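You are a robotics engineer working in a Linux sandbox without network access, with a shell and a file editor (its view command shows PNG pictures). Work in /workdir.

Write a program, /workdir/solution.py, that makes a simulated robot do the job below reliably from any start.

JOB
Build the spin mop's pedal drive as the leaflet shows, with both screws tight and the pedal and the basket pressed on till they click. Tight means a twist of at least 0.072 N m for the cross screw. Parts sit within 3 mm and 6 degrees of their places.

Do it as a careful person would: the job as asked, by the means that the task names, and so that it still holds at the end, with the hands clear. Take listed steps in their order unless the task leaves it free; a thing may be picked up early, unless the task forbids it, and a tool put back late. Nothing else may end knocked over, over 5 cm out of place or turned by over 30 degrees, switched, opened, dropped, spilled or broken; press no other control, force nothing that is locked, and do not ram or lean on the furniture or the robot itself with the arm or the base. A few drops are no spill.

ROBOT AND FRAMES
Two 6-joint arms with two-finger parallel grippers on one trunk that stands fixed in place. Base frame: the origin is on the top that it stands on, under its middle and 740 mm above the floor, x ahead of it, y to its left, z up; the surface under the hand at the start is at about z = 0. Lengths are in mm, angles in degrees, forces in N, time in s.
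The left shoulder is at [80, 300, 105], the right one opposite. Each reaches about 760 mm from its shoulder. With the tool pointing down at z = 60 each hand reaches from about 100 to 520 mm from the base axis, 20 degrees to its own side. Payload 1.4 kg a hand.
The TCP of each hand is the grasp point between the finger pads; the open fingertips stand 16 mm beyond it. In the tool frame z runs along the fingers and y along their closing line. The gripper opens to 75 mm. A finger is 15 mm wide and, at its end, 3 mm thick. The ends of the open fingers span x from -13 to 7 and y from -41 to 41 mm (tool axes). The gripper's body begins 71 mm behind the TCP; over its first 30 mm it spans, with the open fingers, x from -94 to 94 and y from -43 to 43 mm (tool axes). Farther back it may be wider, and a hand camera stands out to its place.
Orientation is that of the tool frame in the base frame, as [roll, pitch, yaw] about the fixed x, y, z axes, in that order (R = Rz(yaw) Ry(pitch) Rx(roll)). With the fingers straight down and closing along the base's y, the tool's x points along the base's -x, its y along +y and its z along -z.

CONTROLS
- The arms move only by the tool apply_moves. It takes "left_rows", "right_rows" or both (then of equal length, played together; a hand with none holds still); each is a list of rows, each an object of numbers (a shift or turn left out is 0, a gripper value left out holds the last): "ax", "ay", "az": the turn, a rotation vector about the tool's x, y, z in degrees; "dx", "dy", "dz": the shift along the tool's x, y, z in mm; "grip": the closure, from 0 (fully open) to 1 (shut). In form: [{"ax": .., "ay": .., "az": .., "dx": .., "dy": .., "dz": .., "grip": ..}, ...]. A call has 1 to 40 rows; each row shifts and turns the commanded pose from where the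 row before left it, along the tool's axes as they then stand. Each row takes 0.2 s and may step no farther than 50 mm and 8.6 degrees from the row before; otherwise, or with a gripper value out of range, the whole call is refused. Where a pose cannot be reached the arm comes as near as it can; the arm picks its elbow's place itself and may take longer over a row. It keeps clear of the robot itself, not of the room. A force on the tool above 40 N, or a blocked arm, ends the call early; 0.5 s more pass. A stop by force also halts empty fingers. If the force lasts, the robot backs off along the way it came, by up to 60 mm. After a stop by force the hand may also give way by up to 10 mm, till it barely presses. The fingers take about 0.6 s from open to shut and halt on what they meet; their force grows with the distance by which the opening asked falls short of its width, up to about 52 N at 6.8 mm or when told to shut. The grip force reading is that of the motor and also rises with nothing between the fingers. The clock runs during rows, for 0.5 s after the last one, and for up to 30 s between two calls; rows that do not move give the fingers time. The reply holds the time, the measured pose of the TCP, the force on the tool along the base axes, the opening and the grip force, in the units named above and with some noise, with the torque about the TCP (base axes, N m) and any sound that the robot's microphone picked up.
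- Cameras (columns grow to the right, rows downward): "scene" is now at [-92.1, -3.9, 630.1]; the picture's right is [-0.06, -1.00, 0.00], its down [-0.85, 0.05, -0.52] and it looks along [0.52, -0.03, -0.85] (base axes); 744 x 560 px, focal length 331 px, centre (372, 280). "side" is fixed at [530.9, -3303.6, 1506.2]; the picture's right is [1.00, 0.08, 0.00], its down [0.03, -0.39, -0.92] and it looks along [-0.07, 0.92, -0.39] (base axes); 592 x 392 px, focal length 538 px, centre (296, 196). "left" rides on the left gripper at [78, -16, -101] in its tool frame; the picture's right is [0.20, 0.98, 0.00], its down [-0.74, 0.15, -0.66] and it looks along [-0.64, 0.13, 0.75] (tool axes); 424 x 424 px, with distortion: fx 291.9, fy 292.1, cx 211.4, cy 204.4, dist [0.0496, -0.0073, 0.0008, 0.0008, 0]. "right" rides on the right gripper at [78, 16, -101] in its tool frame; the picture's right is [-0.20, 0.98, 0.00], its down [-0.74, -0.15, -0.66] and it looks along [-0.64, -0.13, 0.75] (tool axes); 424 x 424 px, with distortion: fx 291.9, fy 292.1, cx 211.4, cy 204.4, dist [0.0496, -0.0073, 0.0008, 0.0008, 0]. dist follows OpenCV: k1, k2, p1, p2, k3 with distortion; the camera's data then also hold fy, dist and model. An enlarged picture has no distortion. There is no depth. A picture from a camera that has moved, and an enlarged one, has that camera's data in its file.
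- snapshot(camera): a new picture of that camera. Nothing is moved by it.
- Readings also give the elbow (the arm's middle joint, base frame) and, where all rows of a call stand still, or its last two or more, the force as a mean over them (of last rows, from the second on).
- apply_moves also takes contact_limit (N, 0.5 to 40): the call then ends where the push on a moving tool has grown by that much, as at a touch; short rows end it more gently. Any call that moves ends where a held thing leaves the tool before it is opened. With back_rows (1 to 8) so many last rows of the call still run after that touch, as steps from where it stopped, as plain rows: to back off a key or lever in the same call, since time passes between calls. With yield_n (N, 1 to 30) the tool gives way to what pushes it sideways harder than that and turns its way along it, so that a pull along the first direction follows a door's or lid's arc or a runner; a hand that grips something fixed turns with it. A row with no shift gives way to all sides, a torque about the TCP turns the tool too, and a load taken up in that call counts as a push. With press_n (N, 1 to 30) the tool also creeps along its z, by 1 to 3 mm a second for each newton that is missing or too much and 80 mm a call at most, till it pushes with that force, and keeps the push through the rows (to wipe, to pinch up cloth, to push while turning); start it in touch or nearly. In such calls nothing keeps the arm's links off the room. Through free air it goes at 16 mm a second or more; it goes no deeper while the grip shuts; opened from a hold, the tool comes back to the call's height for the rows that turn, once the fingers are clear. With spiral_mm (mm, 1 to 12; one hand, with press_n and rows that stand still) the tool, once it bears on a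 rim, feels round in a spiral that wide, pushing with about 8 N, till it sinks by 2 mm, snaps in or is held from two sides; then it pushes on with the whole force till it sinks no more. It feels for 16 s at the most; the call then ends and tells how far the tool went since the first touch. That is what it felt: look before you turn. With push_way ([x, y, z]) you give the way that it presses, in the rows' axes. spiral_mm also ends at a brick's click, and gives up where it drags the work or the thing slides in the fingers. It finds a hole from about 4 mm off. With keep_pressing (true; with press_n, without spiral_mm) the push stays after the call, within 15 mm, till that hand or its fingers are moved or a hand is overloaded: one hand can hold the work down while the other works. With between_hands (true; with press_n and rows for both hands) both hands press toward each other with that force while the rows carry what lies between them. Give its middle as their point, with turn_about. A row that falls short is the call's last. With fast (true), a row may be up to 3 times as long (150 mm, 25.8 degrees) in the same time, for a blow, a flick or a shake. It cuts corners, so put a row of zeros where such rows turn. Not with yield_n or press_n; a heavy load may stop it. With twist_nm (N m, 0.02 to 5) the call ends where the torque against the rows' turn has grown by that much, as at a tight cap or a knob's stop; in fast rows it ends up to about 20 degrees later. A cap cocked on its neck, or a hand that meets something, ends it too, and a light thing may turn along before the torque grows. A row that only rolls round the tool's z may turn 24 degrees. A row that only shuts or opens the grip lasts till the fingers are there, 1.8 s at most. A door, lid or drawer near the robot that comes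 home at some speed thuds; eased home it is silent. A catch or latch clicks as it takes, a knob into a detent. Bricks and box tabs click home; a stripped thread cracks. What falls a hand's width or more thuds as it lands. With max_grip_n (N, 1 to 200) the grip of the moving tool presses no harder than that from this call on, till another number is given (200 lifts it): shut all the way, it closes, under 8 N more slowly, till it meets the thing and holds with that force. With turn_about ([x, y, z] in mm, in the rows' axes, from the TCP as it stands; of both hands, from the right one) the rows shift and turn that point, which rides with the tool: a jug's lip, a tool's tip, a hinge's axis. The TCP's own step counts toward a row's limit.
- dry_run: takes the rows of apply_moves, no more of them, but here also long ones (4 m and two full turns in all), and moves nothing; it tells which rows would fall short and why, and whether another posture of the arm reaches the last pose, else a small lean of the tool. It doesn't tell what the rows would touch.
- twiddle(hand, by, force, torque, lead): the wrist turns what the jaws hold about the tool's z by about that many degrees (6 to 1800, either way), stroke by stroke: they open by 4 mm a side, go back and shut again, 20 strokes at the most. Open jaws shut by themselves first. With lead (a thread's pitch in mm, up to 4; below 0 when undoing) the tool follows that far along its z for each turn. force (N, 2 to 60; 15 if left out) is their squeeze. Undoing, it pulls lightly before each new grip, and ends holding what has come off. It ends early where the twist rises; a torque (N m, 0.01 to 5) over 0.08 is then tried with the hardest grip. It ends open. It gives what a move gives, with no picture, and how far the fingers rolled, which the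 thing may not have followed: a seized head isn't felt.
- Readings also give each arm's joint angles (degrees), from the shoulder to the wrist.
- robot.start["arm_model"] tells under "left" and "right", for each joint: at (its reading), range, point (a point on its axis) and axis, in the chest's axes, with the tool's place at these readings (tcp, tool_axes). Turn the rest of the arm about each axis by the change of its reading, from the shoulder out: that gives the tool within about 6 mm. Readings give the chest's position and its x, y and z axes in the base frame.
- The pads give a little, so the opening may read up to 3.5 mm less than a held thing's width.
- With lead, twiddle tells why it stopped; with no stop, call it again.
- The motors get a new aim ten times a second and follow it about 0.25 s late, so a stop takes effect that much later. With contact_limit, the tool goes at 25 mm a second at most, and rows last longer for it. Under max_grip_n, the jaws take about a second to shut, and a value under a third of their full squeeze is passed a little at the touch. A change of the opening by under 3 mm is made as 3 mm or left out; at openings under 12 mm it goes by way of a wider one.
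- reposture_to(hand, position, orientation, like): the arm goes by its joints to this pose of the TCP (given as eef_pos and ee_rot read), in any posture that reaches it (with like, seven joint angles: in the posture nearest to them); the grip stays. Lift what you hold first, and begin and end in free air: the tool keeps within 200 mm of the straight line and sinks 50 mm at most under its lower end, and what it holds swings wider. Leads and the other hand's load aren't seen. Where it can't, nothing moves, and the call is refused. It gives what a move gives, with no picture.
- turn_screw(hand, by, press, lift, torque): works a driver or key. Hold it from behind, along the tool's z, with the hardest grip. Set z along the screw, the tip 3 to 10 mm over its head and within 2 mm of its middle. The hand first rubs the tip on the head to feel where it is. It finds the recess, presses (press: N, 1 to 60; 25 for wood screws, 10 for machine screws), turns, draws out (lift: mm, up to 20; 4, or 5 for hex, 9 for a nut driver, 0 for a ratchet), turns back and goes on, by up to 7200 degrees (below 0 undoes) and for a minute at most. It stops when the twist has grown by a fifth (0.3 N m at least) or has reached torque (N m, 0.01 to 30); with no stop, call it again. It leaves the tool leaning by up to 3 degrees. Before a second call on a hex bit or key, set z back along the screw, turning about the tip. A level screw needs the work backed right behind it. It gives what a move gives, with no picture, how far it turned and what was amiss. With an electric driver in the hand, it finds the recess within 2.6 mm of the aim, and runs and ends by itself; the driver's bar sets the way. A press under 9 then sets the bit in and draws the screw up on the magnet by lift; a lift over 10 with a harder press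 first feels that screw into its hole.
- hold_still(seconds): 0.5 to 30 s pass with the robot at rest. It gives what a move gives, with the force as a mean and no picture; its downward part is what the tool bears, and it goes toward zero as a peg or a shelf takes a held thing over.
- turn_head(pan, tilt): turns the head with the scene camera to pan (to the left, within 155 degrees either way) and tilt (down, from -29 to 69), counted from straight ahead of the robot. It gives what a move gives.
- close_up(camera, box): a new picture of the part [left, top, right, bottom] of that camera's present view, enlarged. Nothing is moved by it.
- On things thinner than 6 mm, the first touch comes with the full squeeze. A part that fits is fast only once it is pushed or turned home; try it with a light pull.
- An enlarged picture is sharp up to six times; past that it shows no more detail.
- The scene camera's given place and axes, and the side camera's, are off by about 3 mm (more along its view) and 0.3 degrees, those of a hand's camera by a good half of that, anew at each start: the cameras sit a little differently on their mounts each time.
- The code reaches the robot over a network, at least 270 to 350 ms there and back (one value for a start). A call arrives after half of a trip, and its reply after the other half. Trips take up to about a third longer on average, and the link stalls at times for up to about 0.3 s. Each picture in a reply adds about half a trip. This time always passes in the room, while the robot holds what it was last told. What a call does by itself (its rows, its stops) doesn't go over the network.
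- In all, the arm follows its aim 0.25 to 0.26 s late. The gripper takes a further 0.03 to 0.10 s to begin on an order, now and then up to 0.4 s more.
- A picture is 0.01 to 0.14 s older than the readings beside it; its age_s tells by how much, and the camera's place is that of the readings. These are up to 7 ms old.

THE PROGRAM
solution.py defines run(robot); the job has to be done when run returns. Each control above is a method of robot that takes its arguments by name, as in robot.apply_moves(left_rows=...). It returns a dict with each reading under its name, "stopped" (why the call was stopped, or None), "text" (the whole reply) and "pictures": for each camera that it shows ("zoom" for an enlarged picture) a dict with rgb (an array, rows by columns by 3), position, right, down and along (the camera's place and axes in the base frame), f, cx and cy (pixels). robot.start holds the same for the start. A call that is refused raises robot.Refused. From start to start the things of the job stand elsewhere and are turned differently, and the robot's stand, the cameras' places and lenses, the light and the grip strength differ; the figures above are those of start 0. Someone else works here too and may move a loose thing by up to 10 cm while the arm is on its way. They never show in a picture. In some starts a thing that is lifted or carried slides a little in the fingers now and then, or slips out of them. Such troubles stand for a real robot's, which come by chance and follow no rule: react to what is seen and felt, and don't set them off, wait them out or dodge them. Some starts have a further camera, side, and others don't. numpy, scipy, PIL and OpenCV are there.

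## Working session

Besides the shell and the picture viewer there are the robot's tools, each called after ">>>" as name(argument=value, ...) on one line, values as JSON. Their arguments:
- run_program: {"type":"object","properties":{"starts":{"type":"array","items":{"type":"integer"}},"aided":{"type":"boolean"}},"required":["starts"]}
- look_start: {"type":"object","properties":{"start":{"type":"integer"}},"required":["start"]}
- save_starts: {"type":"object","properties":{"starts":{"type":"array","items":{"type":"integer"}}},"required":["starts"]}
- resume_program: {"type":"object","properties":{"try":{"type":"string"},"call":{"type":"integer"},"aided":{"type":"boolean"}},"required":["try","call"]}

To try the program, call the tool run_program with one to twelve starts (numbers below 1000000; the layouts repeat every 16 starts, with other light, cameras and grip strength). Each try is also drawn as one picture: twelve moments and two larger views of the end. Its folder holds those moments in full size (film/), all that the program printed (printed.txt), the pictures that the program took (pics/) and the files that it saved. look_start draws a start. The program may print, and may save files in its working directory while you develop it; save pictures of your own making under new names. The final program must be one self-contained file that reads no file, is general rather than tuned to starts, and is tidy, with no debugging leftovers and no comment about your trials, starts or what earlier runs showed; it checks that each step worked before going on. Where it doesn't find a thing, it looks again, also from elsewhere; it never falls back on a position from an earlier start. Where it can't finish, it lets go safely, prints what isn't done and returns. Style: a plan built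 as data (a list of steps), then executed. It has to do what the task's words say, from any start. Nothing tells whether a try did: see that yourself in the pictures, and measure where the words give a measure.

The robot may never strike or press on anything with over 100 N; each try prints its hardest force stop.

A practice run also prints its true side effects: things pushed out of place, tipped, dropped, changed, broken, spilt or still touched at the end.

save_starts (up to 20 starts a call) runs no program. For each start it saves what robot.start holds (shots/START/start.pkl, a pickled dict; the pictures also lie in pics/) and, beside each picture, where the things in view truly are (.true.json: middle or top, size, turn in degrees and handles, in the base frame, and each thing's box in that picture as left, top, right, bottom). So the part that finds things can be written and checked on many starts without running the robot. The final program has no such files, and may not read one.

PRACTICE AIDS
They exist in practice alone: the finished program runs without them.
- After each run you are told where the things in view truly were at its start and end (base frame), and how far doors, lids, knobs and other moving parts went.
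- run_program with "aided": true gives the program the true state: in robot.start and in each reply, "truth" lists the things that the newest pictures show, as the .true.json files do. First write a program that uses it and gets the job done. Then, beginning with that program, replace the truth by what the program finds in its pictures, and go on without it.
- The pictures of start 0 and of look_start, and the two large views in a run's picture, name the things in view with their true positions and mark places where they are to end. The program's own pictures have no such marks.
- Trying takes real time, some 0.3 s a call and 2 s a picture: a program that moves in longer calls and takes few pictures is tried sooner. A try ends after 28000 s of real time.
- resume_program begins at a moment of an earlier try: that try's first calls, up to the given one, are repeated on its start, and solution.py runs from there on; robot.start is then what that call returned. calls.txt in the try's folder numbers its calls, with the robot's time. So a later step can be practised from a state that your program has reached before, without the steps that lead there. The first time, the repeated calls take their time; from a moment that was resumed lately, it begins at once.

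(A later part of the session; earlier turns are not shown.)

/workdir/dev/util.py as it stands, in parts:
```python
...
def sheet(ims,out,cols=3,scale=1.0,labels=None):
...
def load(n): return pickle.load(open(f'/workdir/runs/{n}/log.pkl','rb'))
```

```bash
cd /workdir && cat src/i_bench.py dev/lib.py dev/util.py dev/t4.py
```

```text
# ---------------------------------------------------------------- knowing where things are

@dataclass(eq=False)
class Thing:
    """'place' is its pose on the table, or in its parent once it rides on that; None while it is not known."""
    name: str
    kind: Kind
    place: np.ndarray = None
    parent: "Thing" = None
    spot: int = None

    @property
    def pose(self):
        return self.place if self.parent is None else self.parent.pose @ self.place

    @property
    def middle(self):
        return carry(self.pose, self.kind.shape.centre)

    def put(self, place, parent=None):
        self.place, self.parent, self.spot = place, parent, None


def peaks(image, most, floor):
    """The rows and columns of an image's highest local maxima."""
    found = np.argwhere((image == cv2.dilate(image, np.ones((9, 9), np.uint8))) & (image > floor))
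    return found[np.argsort(-image[tuple(found.T)])][:most]


def paint(mask, view, points):
    """Fills the outline that the points have in the view."""
    ahead = carry(inv(view.pose), points)
    ahead = ahead[ahead[:, 2] > 10]
    if len(ahead) > 2:
        cv2.fillConvexPoly(mask, cv2.convexHull(view.pixel(ahead).clip(-2e4, 2e4).round().astype(np.int32)), 1)


class Bench:
    """The robot's arms and cameras, and what they have found out about the things on the table."""
    GOOD = 0.55

    def __init__(self, robot):
        self.robot, self.model, self.clutter = robot, Calibration(robot.start), Clutter()
        self.arms = {hand: Arm(robot, hand, self.model) for hand in SIDES}
        self.lenses = {name: View(robot.start["pictures"][name], np.eye(4)) for name in ("scene", *SIDES)}
        table = kinds()
        self.things = {name: Thing(name, table[name.rstrip(" 12")]) for name in (
            "leaflet", "housing", "cover", "basket", "white gear", "yellow gear", "spindle", "bar", "pedal", "rest", "spring",
            "screw 1", "screw 2")}

    def known(self, *but):
        return [thing for thing in self.things.values() if thing.place is not None and thing not in but]

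    def obstacles(self, arm, *but):
        other = next(a for a in self.arms.values() if a is not arm)
        centres, radii = arm_balls(other.frames)
        balls = gripper_balls(other.hand, other.width)[-21:]
        placed = [(thing.kind.blocks, thing.pose) for thing in self.known(arm.load, *but)] + [(MAST, np.eye(4))]
        placed += [(ARM_BASE, foot_of(hand)) for hand in SIDES]
        return Obstacles(placed, (np.r_[centres, carry(other.tool, np.r_[balls[:, :3], [[-8, 0, -10], [-30, 0, -45]]])],
                                  np.r_[radii, balls[:, 3], 45, 55]), self.clutter)

    # ------------------------------------------------------------ taking pictures

    def camera(self, name):
        arm = self.arms.get(name)
        return self.model.camera(name, arm.q, arm.slack) if arm else self.model.camera(name)

    def viewed(self, name, picture):
        where = self.camera(name)
        clouds = [cloud for hand, arm in self.arms.items() if hand != name for cloud in arm_outlines(arm.frames, hand, arm.width)]
        clouds += [solid.corners for solid in MAST]
        return View(picture, where, self.lenses[name].white, [carry(inv(where), cloud) for cloud in clouds], name)

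    def zoomed(self, name, corner, size):
        box = np.r_[corner, corner + size].round(2).tolist()
        return self.robot.close_up(camera=name, box=box)["pictures"]["zoom"]

    def picture(self, name, centre=None, radius=None):
        """A view of a ball around this centre, as near as the camera has it, or all that the camera sees."""
        lens = self.lenses[name]
        size, middle = lens.size.astype(float), lens.size / 2
        if centre is not None:
            local = carry(inv(self.camera(name)), centre)
            spread = 2 * radius * lens.f * norm(local) / max(local[2], 30) ** 2
            size, middle = size * np.clip(spread / size.min(), 1 / 6, 1), lens.pixel(local)
        return self.viewed(name, self.zoomed(name, np.clip(middle - size / 2, 0, lens.size - size), size))

    def overview(self):
        """The scene camera's whole view, at twice the size."""
        half = self.lenses["scene"].size / 2
        tiles = [[self.zoomed("scene", half * [i, j], half) for i in (0, 1)] for j in (0, 1)]
        return self.viewed("scene", dict(tiles[0][0], rgb=np.vstack([np.hstack([t["rgb"] for t in row]) for row in tiles])))

    def hiding(self, view, thing, at):
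        """The shapes that may stand between the camera and a thing near this point."""
        eye, others = view.pose[:3, 3], []
        way = unit(at - eye)
        for other in self.known(thing):
            arm = next((a for a in self.arms.values() if a.load is other), None)
            T = arm.tool @ arm.grip if arm else other.pose
            along = (carry(T, other.kind.shape.centre) - eye) @ way
            aside = norm(carry(T, other.kind.shape.centre) - eye - along * way)
            if aside < other.kind.shape.radius + thing.kind.shape.radius and along < norm(at - eye) + 100:
                others.append((other.kind.shape, T))
        arm = self.arms.get(view.camera)
        return others + ([(fingers(arm.width), arm.tool)] if arm else [])

    # ------------------------------------------------------------ looking at things whose place is roughly known

    def fitted(self, view, thing, starts, reach, spread, level=True):
        others = self.hiding(view, thing, carry(starts[0], thing.kind.shape.centre))
        return locate(view, thing.kind.shape, starts, reach, spread, others, level)

    def note(self, thing, found):
        """Takes in a fit of a thing that rests on the table or is fixed to one that does."""
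        root, seat = (thing.parent, thing.place) if thing.parent else (thing, np.eye(4))
        frame = levelled(found.pose @ inv(root.kind.lie @ seat))
        if root.spot is None or np.abs(to_twist(inv(self.model.spot(root.spot)) @ frame) * [1, 1, 0, 0, 0, 50]).max() > 3.5:
            root.spot = self.model.new_spot(frame, 20)
        shape, eye = thing.kind.shape, inv(found.local)[:3, 3]
        depth = (eye - shape.centre) * 0.1 / shape.radius
        flaws = np.diag(np.r_[[0.1] * 3, [0.1 / shape.radius] * 3] ** 2) + np.pad(np.outer(depth, depth), (0, 3))
        covariance = np.linalg.inv(found.information + np.diag(doubt(100, 60) ** -2)) + flaws
        arm = self.arms.get(found.view.camera)
        q, slack = (arm.q, arm.slack) if arm else (np.zeros(6), np.zeros(6))
        root.place = self.model.add(Sighting(found.view.camera, q, slack, found.local, covariance, root.spot, root.kind.lie @ seat)) @ inv(seat)
        found.view.pose = self.camera(found.view.camera)

    def sight(self, camera, thing, reach=8, view=None):
        """Looks at a thing where it should be. Tells whether it is there."""
        view = view or self.picture(camera, thing.middle, thing.kind.shape.radius + reach + 4)
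        turns = radians(np.arange(0, 0.3 * reach, 2.0))
        starts = [shift(*thing.middle) @ spin(angle) @ shift(*-thing.middle) @ thing.pose for angle in np.r_[turns, -turns[1:]]]
        found = self.fitted(view, thing, starts, reach, doubt(max(2, reach / 3), [0.12 * reach + 0.5] * 2 + [3]))
        if found.merit > self.GOOD:
            self.note(thing, found)
        return found.merit > self.GOOD

    # ------------------------------------------------------------ searching

    def silhouettes(self, view, *but):
        mask = np.zeros(view.raw.shape[:2], np.uint8)
        for thing in self.known(*but):
            for block in thing.kind.blocks[:1 if thing.name == "leaflet" else None]:
                paint(mask, view, carry(thing.pose, block.corners + 3 * unit(block.corners - block.centre)))
        return mask

    def find_leaflet(self, view):
        """Finds the leaflet by its three rows of four teal pictures, and then by its outline."""
        teal = blurred((view.tinted("teal") > 0.25).astype(np.float32), view.f / 70)
        inside = [(x, 0, z) for x in (-150, -50, 50, 150) for z in (48, 135, 210)]
        outside = [(x, 0, z) for x in (-150, -50, 50, 150) for z in (0, 275)] + [(x, 0, z) for x in (-225, 225) for z in (48, 135, 210)]
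        x, y, yaw = (grid.ravel() for grid in np.mgrid[200:900:16, -700:700:16, -1.6:1.6:0.1])
        poses = flat(x, y, yaw + np.arctan2(y, x) - pi / 2)
        column, row = view.project(carry(poses @ CARD, inside + outside)).clip(0, view.size - 1).astype(int).T
        best = poses[np.argmax(teal[row[:12], column[:12]].mean(0) - teal[row[12:], column[12:]].mean(0))]
        leaflet = self.things["leaflet"]
        found = self.fitted(view, leaflet, [best @ spin(angle) for angle in radians([0, -3, 3, -6, 6])], 15, doubt([9, 9, 1], [0.3, 0.3, 3]))
        leaflet.put(levelled(found.pose if found.merit > 0.4 else best))

    def table_top(self, view, grid):
        """Which points of a level grid the view shows on the table: within the hull of the grey ground before the wall."""
        pixels = view.project(grid)
        seen = view.shows(pixels) & (carry(inv(self.things["leaflet"].pose), grid)[..., 1] < 100)
        grey = cv2.erode((seen & (sample(view.strange, pixels) == 0)).astype(np.uint8), np.ones((5, 5)))
        _, labels, stats, _ = cv2.connectedComponentsWithStats(grey)
        hull, areas = np.zeros_like(grey), stats[:, cv2.CC_STAT_AREA] * (np.arange(len(stats)) > 0)
        if areas.any():
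            cv2.fillConvexPoly(hull, cv2.convexHull(cv2.findNonZero((areas > 0.2 * areas.max())[labels].astype(np.uint8))), 1)
        return seen & (hull > 0)

    def candidates(self, view, thing):
        """Places where the view shows a patch of about the thing's colour and size."""
        shape = thing.kind.shape
        cell = max(1.5, shape.radius / 12)
        x, y = np.mgrid[-120:900:cell, -800:800:cell]
        grid = np.dstack([x, y, np.full(x.shape, carry(thing.kind.lie, shape.centre)[2])])
        pixels = view.project(grid)
        usable = self.table_top(view, grid) & (sample(self.silhouettes(view, thing), pixels) == 0)
        patch = sample(view.tinted(shape.colour) if shape.colour else view.speckle, pixels)
        if shape.colour == "white":
            patch = np.maximum(patch - 0.35, sample(view.speckle, pixels))
        width = shape.radius / cell
        crowd = blurred(patch if shape.colour else np.maximum(patch, sample(view.strange, pixels)), 1.1 * width)
        lumps = blurred(patch * usable, 0.4 * width) - (0.8 if shape.colour else 1.5) * crowd
        return [grid[i, j] for i, j in peaks(lumps * usable, 6, 0.03)]

    def stands_out(self, found, shape):
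        """How much more the fitted outline of a metal thing is marked inside than the ground around it."""
        view, inside = found.view, np.zeros(found.view.raw.shape[:2], np.uint8)
        paint(inside, view, carry(found.pose, shape.corners))
        apart = cv2.distanceTransform(1 - inside, cv2.DIST_L2, 3) * found.local[2, 3] / view.f
        marks = norm(np.dstack(slopes(blurred(view.rgb, 1.0))), axis=2) / (view.rgb.mean(2) + 0.1) > 0.04 + 2 * view.grain
        return marks[inside > 0].mean() - 3 * (marks | (view.strange > 0))[(apart > 2.5) & (apart < 6)].mean()

    def search(self, view, thing):
        """Looks for a thing all over the view, and at the likely places closely. Tells whether it was found."""
        kind, metal = thing.kind, thing.kind.shape.colour is None
        turns = spin(np.linspace(0, kind.period, int(kind.period / radians(15 if metal else 5)) + 1, endpoint=False))
        centre = carry(kind.lie, kind.shape.centre) * [1, 1, 0]
        for point in self.candidates(view, thing):
            rough = self.fitted(view, thing, shift(*point[:2]) @ turns @ pose(at=-centre) @ kind.lie, 0.4 * kind.shape.radius,
                                doubt([4, 4, 1], [0.4, 0.4, 4]))
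            if rough.merit < (0.4 if metal else 0.55):
                continue
            middle = carry(rough.pose, kind.shape.centre)
            near = self.picture(view.camera, middle, 1.3 * kind.shape.radius + 10)
            starts = shift(*middle) @ (turns if metal else turns[:1]) @ shift(*-middle) @ rough.pose
            found = self.fitted(near, thing, starts, 4, doubt([3, 3, 1.5], [0.6, 0.6, 4]))
            if found.share > 0.4 and (found.merit > 0.6 and self.stands_out(found, kind.shape) > 0.25 if metal else found.merit > 0.7):
                thing.put(found.pose)
                self.note(thing, found)
                return True
        return False

    def survey(self, view):
        """Checks the loose things that the view should show, searches for the missing ones and maps the rest."""
        if self.things["leaflet"].place is None:
            self.find_leaflet(view)
        held = [arm.load for arm in self.arms.values()]
        loose = [thing for thing in self.things.values() if not thing.parent and thing not in held and thing.name not in ("leaflet", "spring")]
        for thing in loose:
            if thing.place is None:
                self.search(view, thing)
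        self.clutter.update(view, view.strange, self.silhouettes(view))


import glob,pickle,time,sys
sys.path.insert(0,'/workdir/dev')
for _f in sorted(glob.glob('/workdir/src/[a-y]_*.py')): exec(compile(open(_f).read(),_f,'exec'))
from util import sheet, load
np.set_printoptions(precision=2,suppress=True,linewidth=170)
def overlay(view,items,others=(),scale=2):
    im=cv2.resize(view.raw,None,fx=scale,fy=scale,interpolation=cv2.INTER_CUBIC)
    for shape,T in items:
        e=Edges(view,shape,T,others,2500)
        if not len(e.points): continue
        at,_=e.drawn(inv(view.pose)@T)
        for a,o in zip(((at+.5)*scale-.5).round().astype(int),e.outline):
            cv2.circle(im,tuple(map(int,a)),1 if scale>1.5 else 0,(255,0,255) if o else (255,255,0),-1)
    return im
def bundle(build,x,step,items,pose_of,reach=(4,3,2.5,2.5,2.5,2.5)):
    """items: (view, others, key); pose_of(x,key) -> pose. Least squares on the distance to found edge points."""
    from scipy.spatial import cKDTree
    from scipy.optimize import least_squares
    x0=x.copy()
    for r in reach:
        S=build(x); obs=[]
        for v,o,key in items:
            T=pose_of(x,key); e=Edges(v,S,T,o,600); found,n,w=e.search(inv(v.pose)@T,r); obs.append((v,key,e.index,e.outward*(np.abs(S.marks[2][e.index,2])*(S.marks[4][e.index]==WIRE))[:,None],found,n,w,S.marks[0][e.index]))
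        base=S; w0=np.abs(S.marks[2][:,2]).max()
        def res(y):
            S=build(x+y*step,base); out=[]
            for v,key,idx,off,found,n,w,_ in obs:
                p=S.marks[0][idx]+off*np.abs(S.marks[2][:,2]).max()/w0
                out.append(((found-v.project(carry(pose_of(x+y*step,key),p)))*n).sum(1)*np.sqrt(w))
            return np.r_[np.concatenate(out),(x+y*step-x0)/step*.3]
        s=least_squares(res,np.zeros(len(x)),loss='cauchy',f_scale=.5,diff_step=None,jac=lambda y:np.array([(res(y+d*.02)-res(y))/.02 for d in np.eye(len(y))]).T,max_nfev=5); x=x+s.x*step
    return x
class Fake:
    """Serves saved scene tiles."""
    def __init__(s,n,k=0):
        s.L=load(f'009_start{n}'); s.start=dict(s.L['start']); s.use(k); s.truth=[]
        for t in s.L['truth']:
            if not any(u['name']==t['name'] and norm(np.subtract(u['centre'],t['centre']))<5 for u in s.truth): s.truth.append(t)
    def use(s,k):
        S=s.L['sets'][k]; T=S['tiles']; s.start.update(S['read']); s.p=T[0]
        s.big=np.vstack([np.hstack([t['rgb'] for t in T[3*j:3*j+3]]) for j in range(3)])
    def close_up(s,camera,box):
        z=744/(box[2]-box[0])/3; M=np.float32([[z,0,-3*box[0]*z+(z-1)/2],[0,z,-3*box[1]*z+(z-1)/2]])
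        src=s.big if z>=1 else cv2.GaussianBlur(s.big,(0,0),.35/z)
        return {'pictures':{'zoom':dict(s.p,rgb=cv2.warpAffine(src,M,(744,560),flags=cv2.INTER_CUBIC),f=s.p['f']*z,cx=(s.p['cx']-3*box[0])*z,cy=(s.p['cy']-3*box[1])*z)}}
import pickle, numpy as np, cv2
from PIL import Image
def sheet(ims,out,cols=3,scale=1.0,labels=None):
    ims=[np.ascontiguousarray(i) for i in ims]
    if scale!=1: ims=[cv2.resize(i,None,fx=scale,fy=scale,interpolation=cv2.INTER_AREA if scale<1 else cv2.INTER_CUBIC) for i in ims]
    h=max(i.shape[0] for i in ims); w=max(i.shape[1] for i in ims); rows=(len(ims)+cols-1)//cols
    W=np.zeros((rows*h,cols*w,3),np.uint8)
    for k,i in enumerate(ims):
        i=i.copy()
        if labels: cv2.putText(i,str(labels[k]),(4,14),0,.5,(255,255,0),1)
        W[(k//cols)*h:(k//cols)*h+i.shape[0],(k%cols)*w:(k%cols)*w+i.shape[1]]=i
    Image.fromarray(W).save('/workdir/pics/'+out)
def load(n): return pickle.load(open(f'/workdir/runs/{n}/log.pkl','rb'))
from lib import *
NAMES={'housing':'gear housing','cover':'gear cover','basket':'spin basket','spindle':'red spindle','bar':'toothed bar','rest':'spring rest','screw':'cross screw','spring':'return spring'}
def terr(thing,truth):
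    n=thing.name.rstrip(' 12'); c=[t for t in truth if t['name']==NAMES.get(n,n)]
    if thing.place is None: return 'MISSING'
    if not c: return '?'
    p=carry(thing.pose,[0,-29,0]) if n=='housing' else thing.middle if n!='leaflet' else thing.pose[:3,3]
    t=min(c,key=lambda t:norm(p[:2]-t['centre'][:2])); d=norm(p[:2]-t['centre'][:2])
    yaw=yaw_of(thing.pose@inv(thing.kind.lie))+(radians(15) if n=='spindle' else pi/28 if n=='white gear' else 0)
    return f"{d:.0f}/{degrees(wrap(yaw-radians(t['yaw']),pi/2 if n=='screw' else thing.kind.period)):.0f}"
if __name__=='__main__':
  ims=[]
  for n in map(int,sys.argv[1:]):
    R=Fake(n,0); B=Bench(R); t0=time.time(); log=[]
    orig=B.fitted
    def fitted(view,thing,*a,**k):
        f=orig(view,thing,*a,**k); log.append((thing.name,view.size[0]<800,f.merit,B.stands_out(f,thing.kind.shape) if 'screw' in thing.name and view.size[0]<800 else f.share)); return f
    B.fitted=fitted
    v=B.overview(); B.survey(v); R.use(1); [a.read(R.start) for a in B.arms.values()]; log+=[(t,0,-1,0) for t in B.things if B.things[t].place is None]; v=B.overview(); B.survey(v); print(n,round(time.time()-t0),'s')
    for t in B.things.values():
        if t.name!='spring': print(' |',t.name[:6],terr(t,R.truth),' '.join(('z' if z else '')+f'{m:.2f}'+(f'({s:.2f})' if z else '') for nm,z,m,s in log if nm==t.name and (z or 'screw' not in nm)),end='')
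    print()
    im=overlay(v,[(t.kind.shape,t.pose) for t in B.known()],scale=1); im[v.free==0]//=2
    for p in v.project(B.clutter.cells[B.clutter.taken][::3]).astype(int): cv2.circle(im,tuple(map(int,p)),0,(255,0,0))
    ims.append(im[60:1020])
  sheet(ims,'a.png',min(2,len(ims)),.55 if len(ims)>1 else 1)
```

View /workdir/start0/pics/000_scene.png

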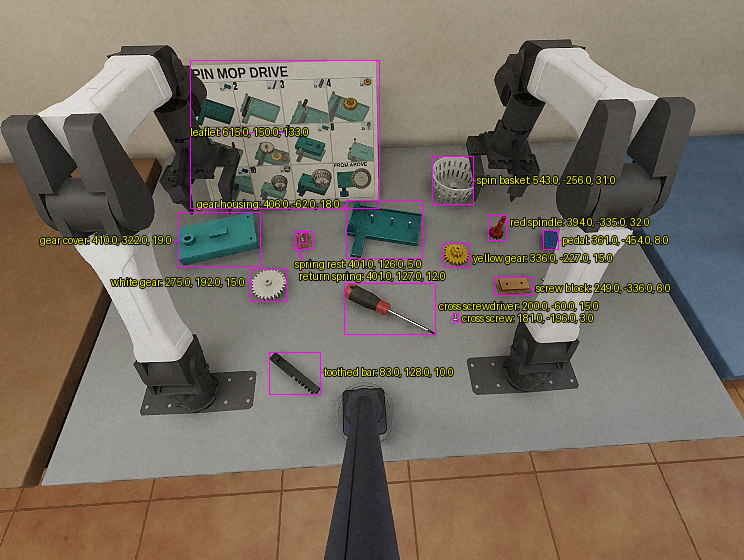

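```bash
cd /workdir && ls pics runs old runs/007_start0 | head -120; cat shots/0/pics/000_scene.true.json | python3 -c "
import json,sys
for t in json.load(sys.stdin): print(t)" | cut -c1-330; cat dev/e6.py; cat dev/e4.py
```

```text
old:
dev
src

pics:
a.png
b.png
c.png
m0.png
m1.png
m2.png
m3.png

runs:
002_start3
003_start3
004_start0
005_start0
005_start10
005_start2
005_start7
006_start0
006_start3
006_start7
006_start9
007_start0
007_start3
007_start9
008_start3
009_start16
009_start17
009_start18
009_start19
009_start20
009_start21
009_start22
009_start23
010_start3
011_start2

runs/007_start0:
calls.txt
film
film.png
log.pkl
pics
printed.txt
solution.py
time_s
things
import pickle
def run(robot):
    log=[]; last=dict(robot.start); rng=np.random.default_rng(1)
    q={h:solve_joints(foot_of(h),read_pose(last,h)) for h in SIDES}
    for h in SIDES:
        T=chain(foot_of(h),q[h])[-1]
        last.update(robot.reposture_to(hand=h,position=last[h+'_eef_pos'],orientation=last[h+'_ee_rot']))
    def go(goal,n,tag,still=0):
        rows={}
        for h in SIDES:
            P=chain(foot_of(h),q[h]+(goal[h]-q[h])*np.minimum(1,np.arange(n+1+still)/n)[:,None])[-1]; x=to_twist(inv(P[:-1])@P[1:])
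            rows[h+'_rows']=[dict(zip(['dx','dy','dz','ax','ay','az'],map(float,np.r_[t[:3],degrees(t[3:])]))) for t in x]; q[h]=goal[h]
        last.update(robot.apply_moves(**rows))
        log.append(dict(tag=tag,cmd=dict(q),read={k:v for k,v in last.items() if k not in('pictures','text')}))
    base=dict(q)
    tri=np.r_[0:8,8:-8:-1,-8:8,8:0:-1]
    for k in tri: go({h:base[h]+radians(.15)*k*np.array([1,-1,1,1,-1,1]) for h in SIDES},1,'tri')
    for k in range(3): go(q,5,'wait')
    for k in range(30):
        go({h:base[h]+radians(rng.uniform(-1.5,1.5,6)) for h in SIDES},3,'rand')
        if k%6==0: go(q,5,'wait')
    for k in range(12):
        go({h:base[h]+radians(rng.uniform(-10,10,6)*[1,.5,.5,1,1,3]+[0,-5,0,0,0,0]) for h in SIDES},10,'big')
        if k%4==0: go(q,5,'wait')
    pickle.dump(log,open('log.pkl','wb'))
import pickle
def run(robot):
    out=dict(start=robot.start,sets=[]); truth=[]; last=dict(robot.start)
    def tiles():
        T=[]
        for j in range(3):
            for i in range(3):
                r=robot.close_up(camera='scene',box=[i*248,j*560/3,(i+1)*248,(j+1)*560/3]); T.append(r['pictures']['zoom']); truth.extend(r.get('truth',[]))
        r=robot.close_up(camera='scene',box=[0,0,744,560])
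        out['sets'].append(dict(read={k:v for k,v in last.items() if k not in('pictures','text')},tiles=T,full=r['pictures']['zoom']))
    tiles()
    q={h:solve_joints(foot_of(h),read_pose(last,h)) for h in SIDES}
    def go(goal):
        rows={}
        for h in SIDES:
            P=chain(foot_of(h),q[h]+(goal[h]-q[h])*np.linspace(0,1,19)[:,None])[-1]; x=to_twist(inv(P[:-1])@P[1:])
            rows[h+'_rows']=[dict(zip(['dx','dy','dz','ax','ay','az'],map(float,np.r_[t[:3],degrees(t[3:])]))) for t in x]; q[h]=goal[h]
        last.update(robot.apply_moves(**rows)); print(last['stopped'],last['left_eef_pos'])
    go({h:np.r_[q[h][0],radians([-35,25,-25,0,0])] for h in SIDES})
    tiles()
    out['truth']=truth
    pickle.dump(out,open('log.pkl','wb'))
```

```bash
cd /workdir && cat shots/0/pics/000_scene.true.json | head -c 3500; echo; ls runs/*/pics | head -60; ls runs/003_start3/pics runs/004_start0/pics
```

```text
{"time_s": 0.0, "things": [{"name": "gear housing", "centre": [406.0, -62.0, 18.0], "size": [172.0, 152.0, 36.0], "yaw": -104.0, "tilt": 0, "foot_top_z": [0.0, 36.0], "box": [346, 200, 422, 258]}, {"name": "toothed bar", "centre": [83.0, 128.0, 10.0], "size": [17.0, 114.0, 19.0], "yaw": 140.0, "tilt": 0, "foot_top_z": [0.0, 19.0], "box": [269, 352, 320, 394]}, {"name": "return spring", "centre": [401.0, 127.0, 12.0], "size": [12.0, 12.0, 29.0], "yaw": 106.0, "tilt": 90, "foot_top_z": [5.0, 19.0], "box": [299, 232, 306, 243]}, {"name": "yellow gear", "centre": [336.0, -227.0, 15.0], "size": [60.0, 59.0, 29.0], "yaw": -73.0, "tilt": 0, "foot_top_z": [0.0, 29.0], "box": [443, 243, 469, 267]}, {"name": "red spindle", "centre": [394.0, -335.0, 32.0], "size": [34.0, 34.0, 64.0], "yaw": -108.0, "tilt": 0, "foot_top_z": [0.0, 64.0], "box": [488, 215, 506, 240]},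 {"name": "white gear", "centre": [275.0, 192.0, 15.0], "size": [74.0, 74.0, 29.0], "yaw": 54.0, "tilt": 0, "foot_top_z": [0.0, 29.0], "box": [251, 269, 287, 301]}, {"name": "gear cover", "centre": [410.0, 322.0, 19.0], "size": [172.0, 94.0, 38.0], "yaw": 103.0, "tilt": 0, "foot_top_z": [0.0, 38.0], "box": [178, 212, 260, 266]}, {"name": "cross screw", "centre": [181.0, -196.0, 3.0], "size": [9.0, 9.0, 18.0], "yaw": -71.0, "tilt": 80, "foot_top_z": [-4.0, 11.0], "box": [453, 313, 458, 322]}, {"name": "spin basket", "centre": [543.0, -256.0, 31.0], "size": [124.0, 124.0, 62.0], "yaw": 88.0, "tilt": 0, "foot_top_z": [0.0, 62.0], "box": [432, 156, 473, 204]}, {"name": "pedal", "centre": [361.0, -454.0, 8.0], "size": [50.0, 32.0, 16.0], "yaw": -17.0, "tilt": 0, "foot_top_z": [0.0, 16.0], "box": [543, 230, 558, 249]}, {"name": "screw block", "centre": [249.0, -336.0, 6.0], "size": [72.0, 40.0, 11.0], "yaw": -90.0, "tilt": 0, "foot_top_z": [0.0, 11.0], "box": [494, 277, 532, 295]}, {"name": "spring rest", "centre": [401.0, 126.0, 5.0], "size": [32.0, 44.0, 9.0], "yaw": -74.0, "tilt": 0, "foot_top_z": [0.0, 9.0], "box": [295, 231, 312, 249]}, {"name": "leaflet", "centre": [615.0, 150.0, 133.0], "size": [420.0, 193.0, 265.0], "yaw": -90.0, "tilt": 0, "foot_top_z": [0.0, 265.0], "box": [190, 60, 379, 208]}, {"name": "cross screwdriver", "centre": [200.0, -60.0, 15.0], "size": [204.0, 34.0, 31.0], "yaw": -121.0, "tilt": 0, "foot_top_z": [0.0, 31.0], "handles": [[229.0, -12.0, 15.0]], "box": [344, 283, 435, 334]}]}
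runs/002_start3/pics:
000_left.json
000_left.png
000_right.json
000_right.png
000_scene.json
000_scene.png
000_side.json
000_side.png
001_zoom.json
001_zoom.png

runs/003_start3/pics:
000_left.json
000_left.png
000_right.json
000_right.png
000_scene.json
000_scene.png
000_side.json
000_side.png
001_zoom.json
001_zoom.png
002_zoom.json
002_zoom.png
003_zoom.json
003_zoom.png
004_zoom.json
004_zoom.png
005_zoom.json
005_zoom.png
006_zoom.json
006_zoom.png
007_zoom.json
007_zoom.png
008_zoom.json
008_zoom.png
010_zoom.json
010_zoom.png
011_zoom.json
011_zoom.png
012_zoom.json
012_zoom.png
013_zoom.json
013_zoom.png
014_zoom.json
014_zoom.png
015_zoom.json
015_zoom.png
016_zoom.json
016_zoom.png
017_zoom.json
017_zoom.png

runs/004_start0/pics:
000_left.json
000_left.png
000_right.json
000_right.png
000_scene.json
runs/003_start3/pics:
000_left.json
000_left.png
000_right.json
000_right.png
000_scene.json
000_scene.png
000_side.json
000_side.png
001_zoom.json
001_zoom.png
002_zoom.json
002_zoom.png
003_zoom.json
003_zoom.png
004_zoom.json
004_zoom.png
005_zoom.json
005_zoom.png
006_zoom.json
006_zoom.png
007_zoom.json
007_zoom.png
008_zoom.json
008_zoom.png
010_zoom.json
010_zoom.png
011_zoom.json
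011_zoom.png
012_zoom.json
012_zoom.png
013_zoom.json
013_zoom.png
014_zoom.json
014_zoom.png
015_zoom.json
015_zoom.png
016_zoom.json
016_zoom.png
017_zoom.json
017_zoom.png

runs/004_start0/pics:
000_left.json
000_left.png
000_right.json
000_right.png
000_scene.json
000_scene.png
000_side.json
000_side.png
021_right.json
021_right.png
022_zoom.json
022_zoom.png
```

```bash
cd /workdir && python3 - <<'E'
import sys; sys.path.insert(0,'dev')
from util import *
import glob
fs=sorted(glob.glob('runs/003_start3/pics/*zoom.png'))
sheet([np.array(Image.open(f).convert('RGB')) for f in fs],'a.png',4,.4,[f[-12:] for f in fs])
E
```

```text
(no output)
```

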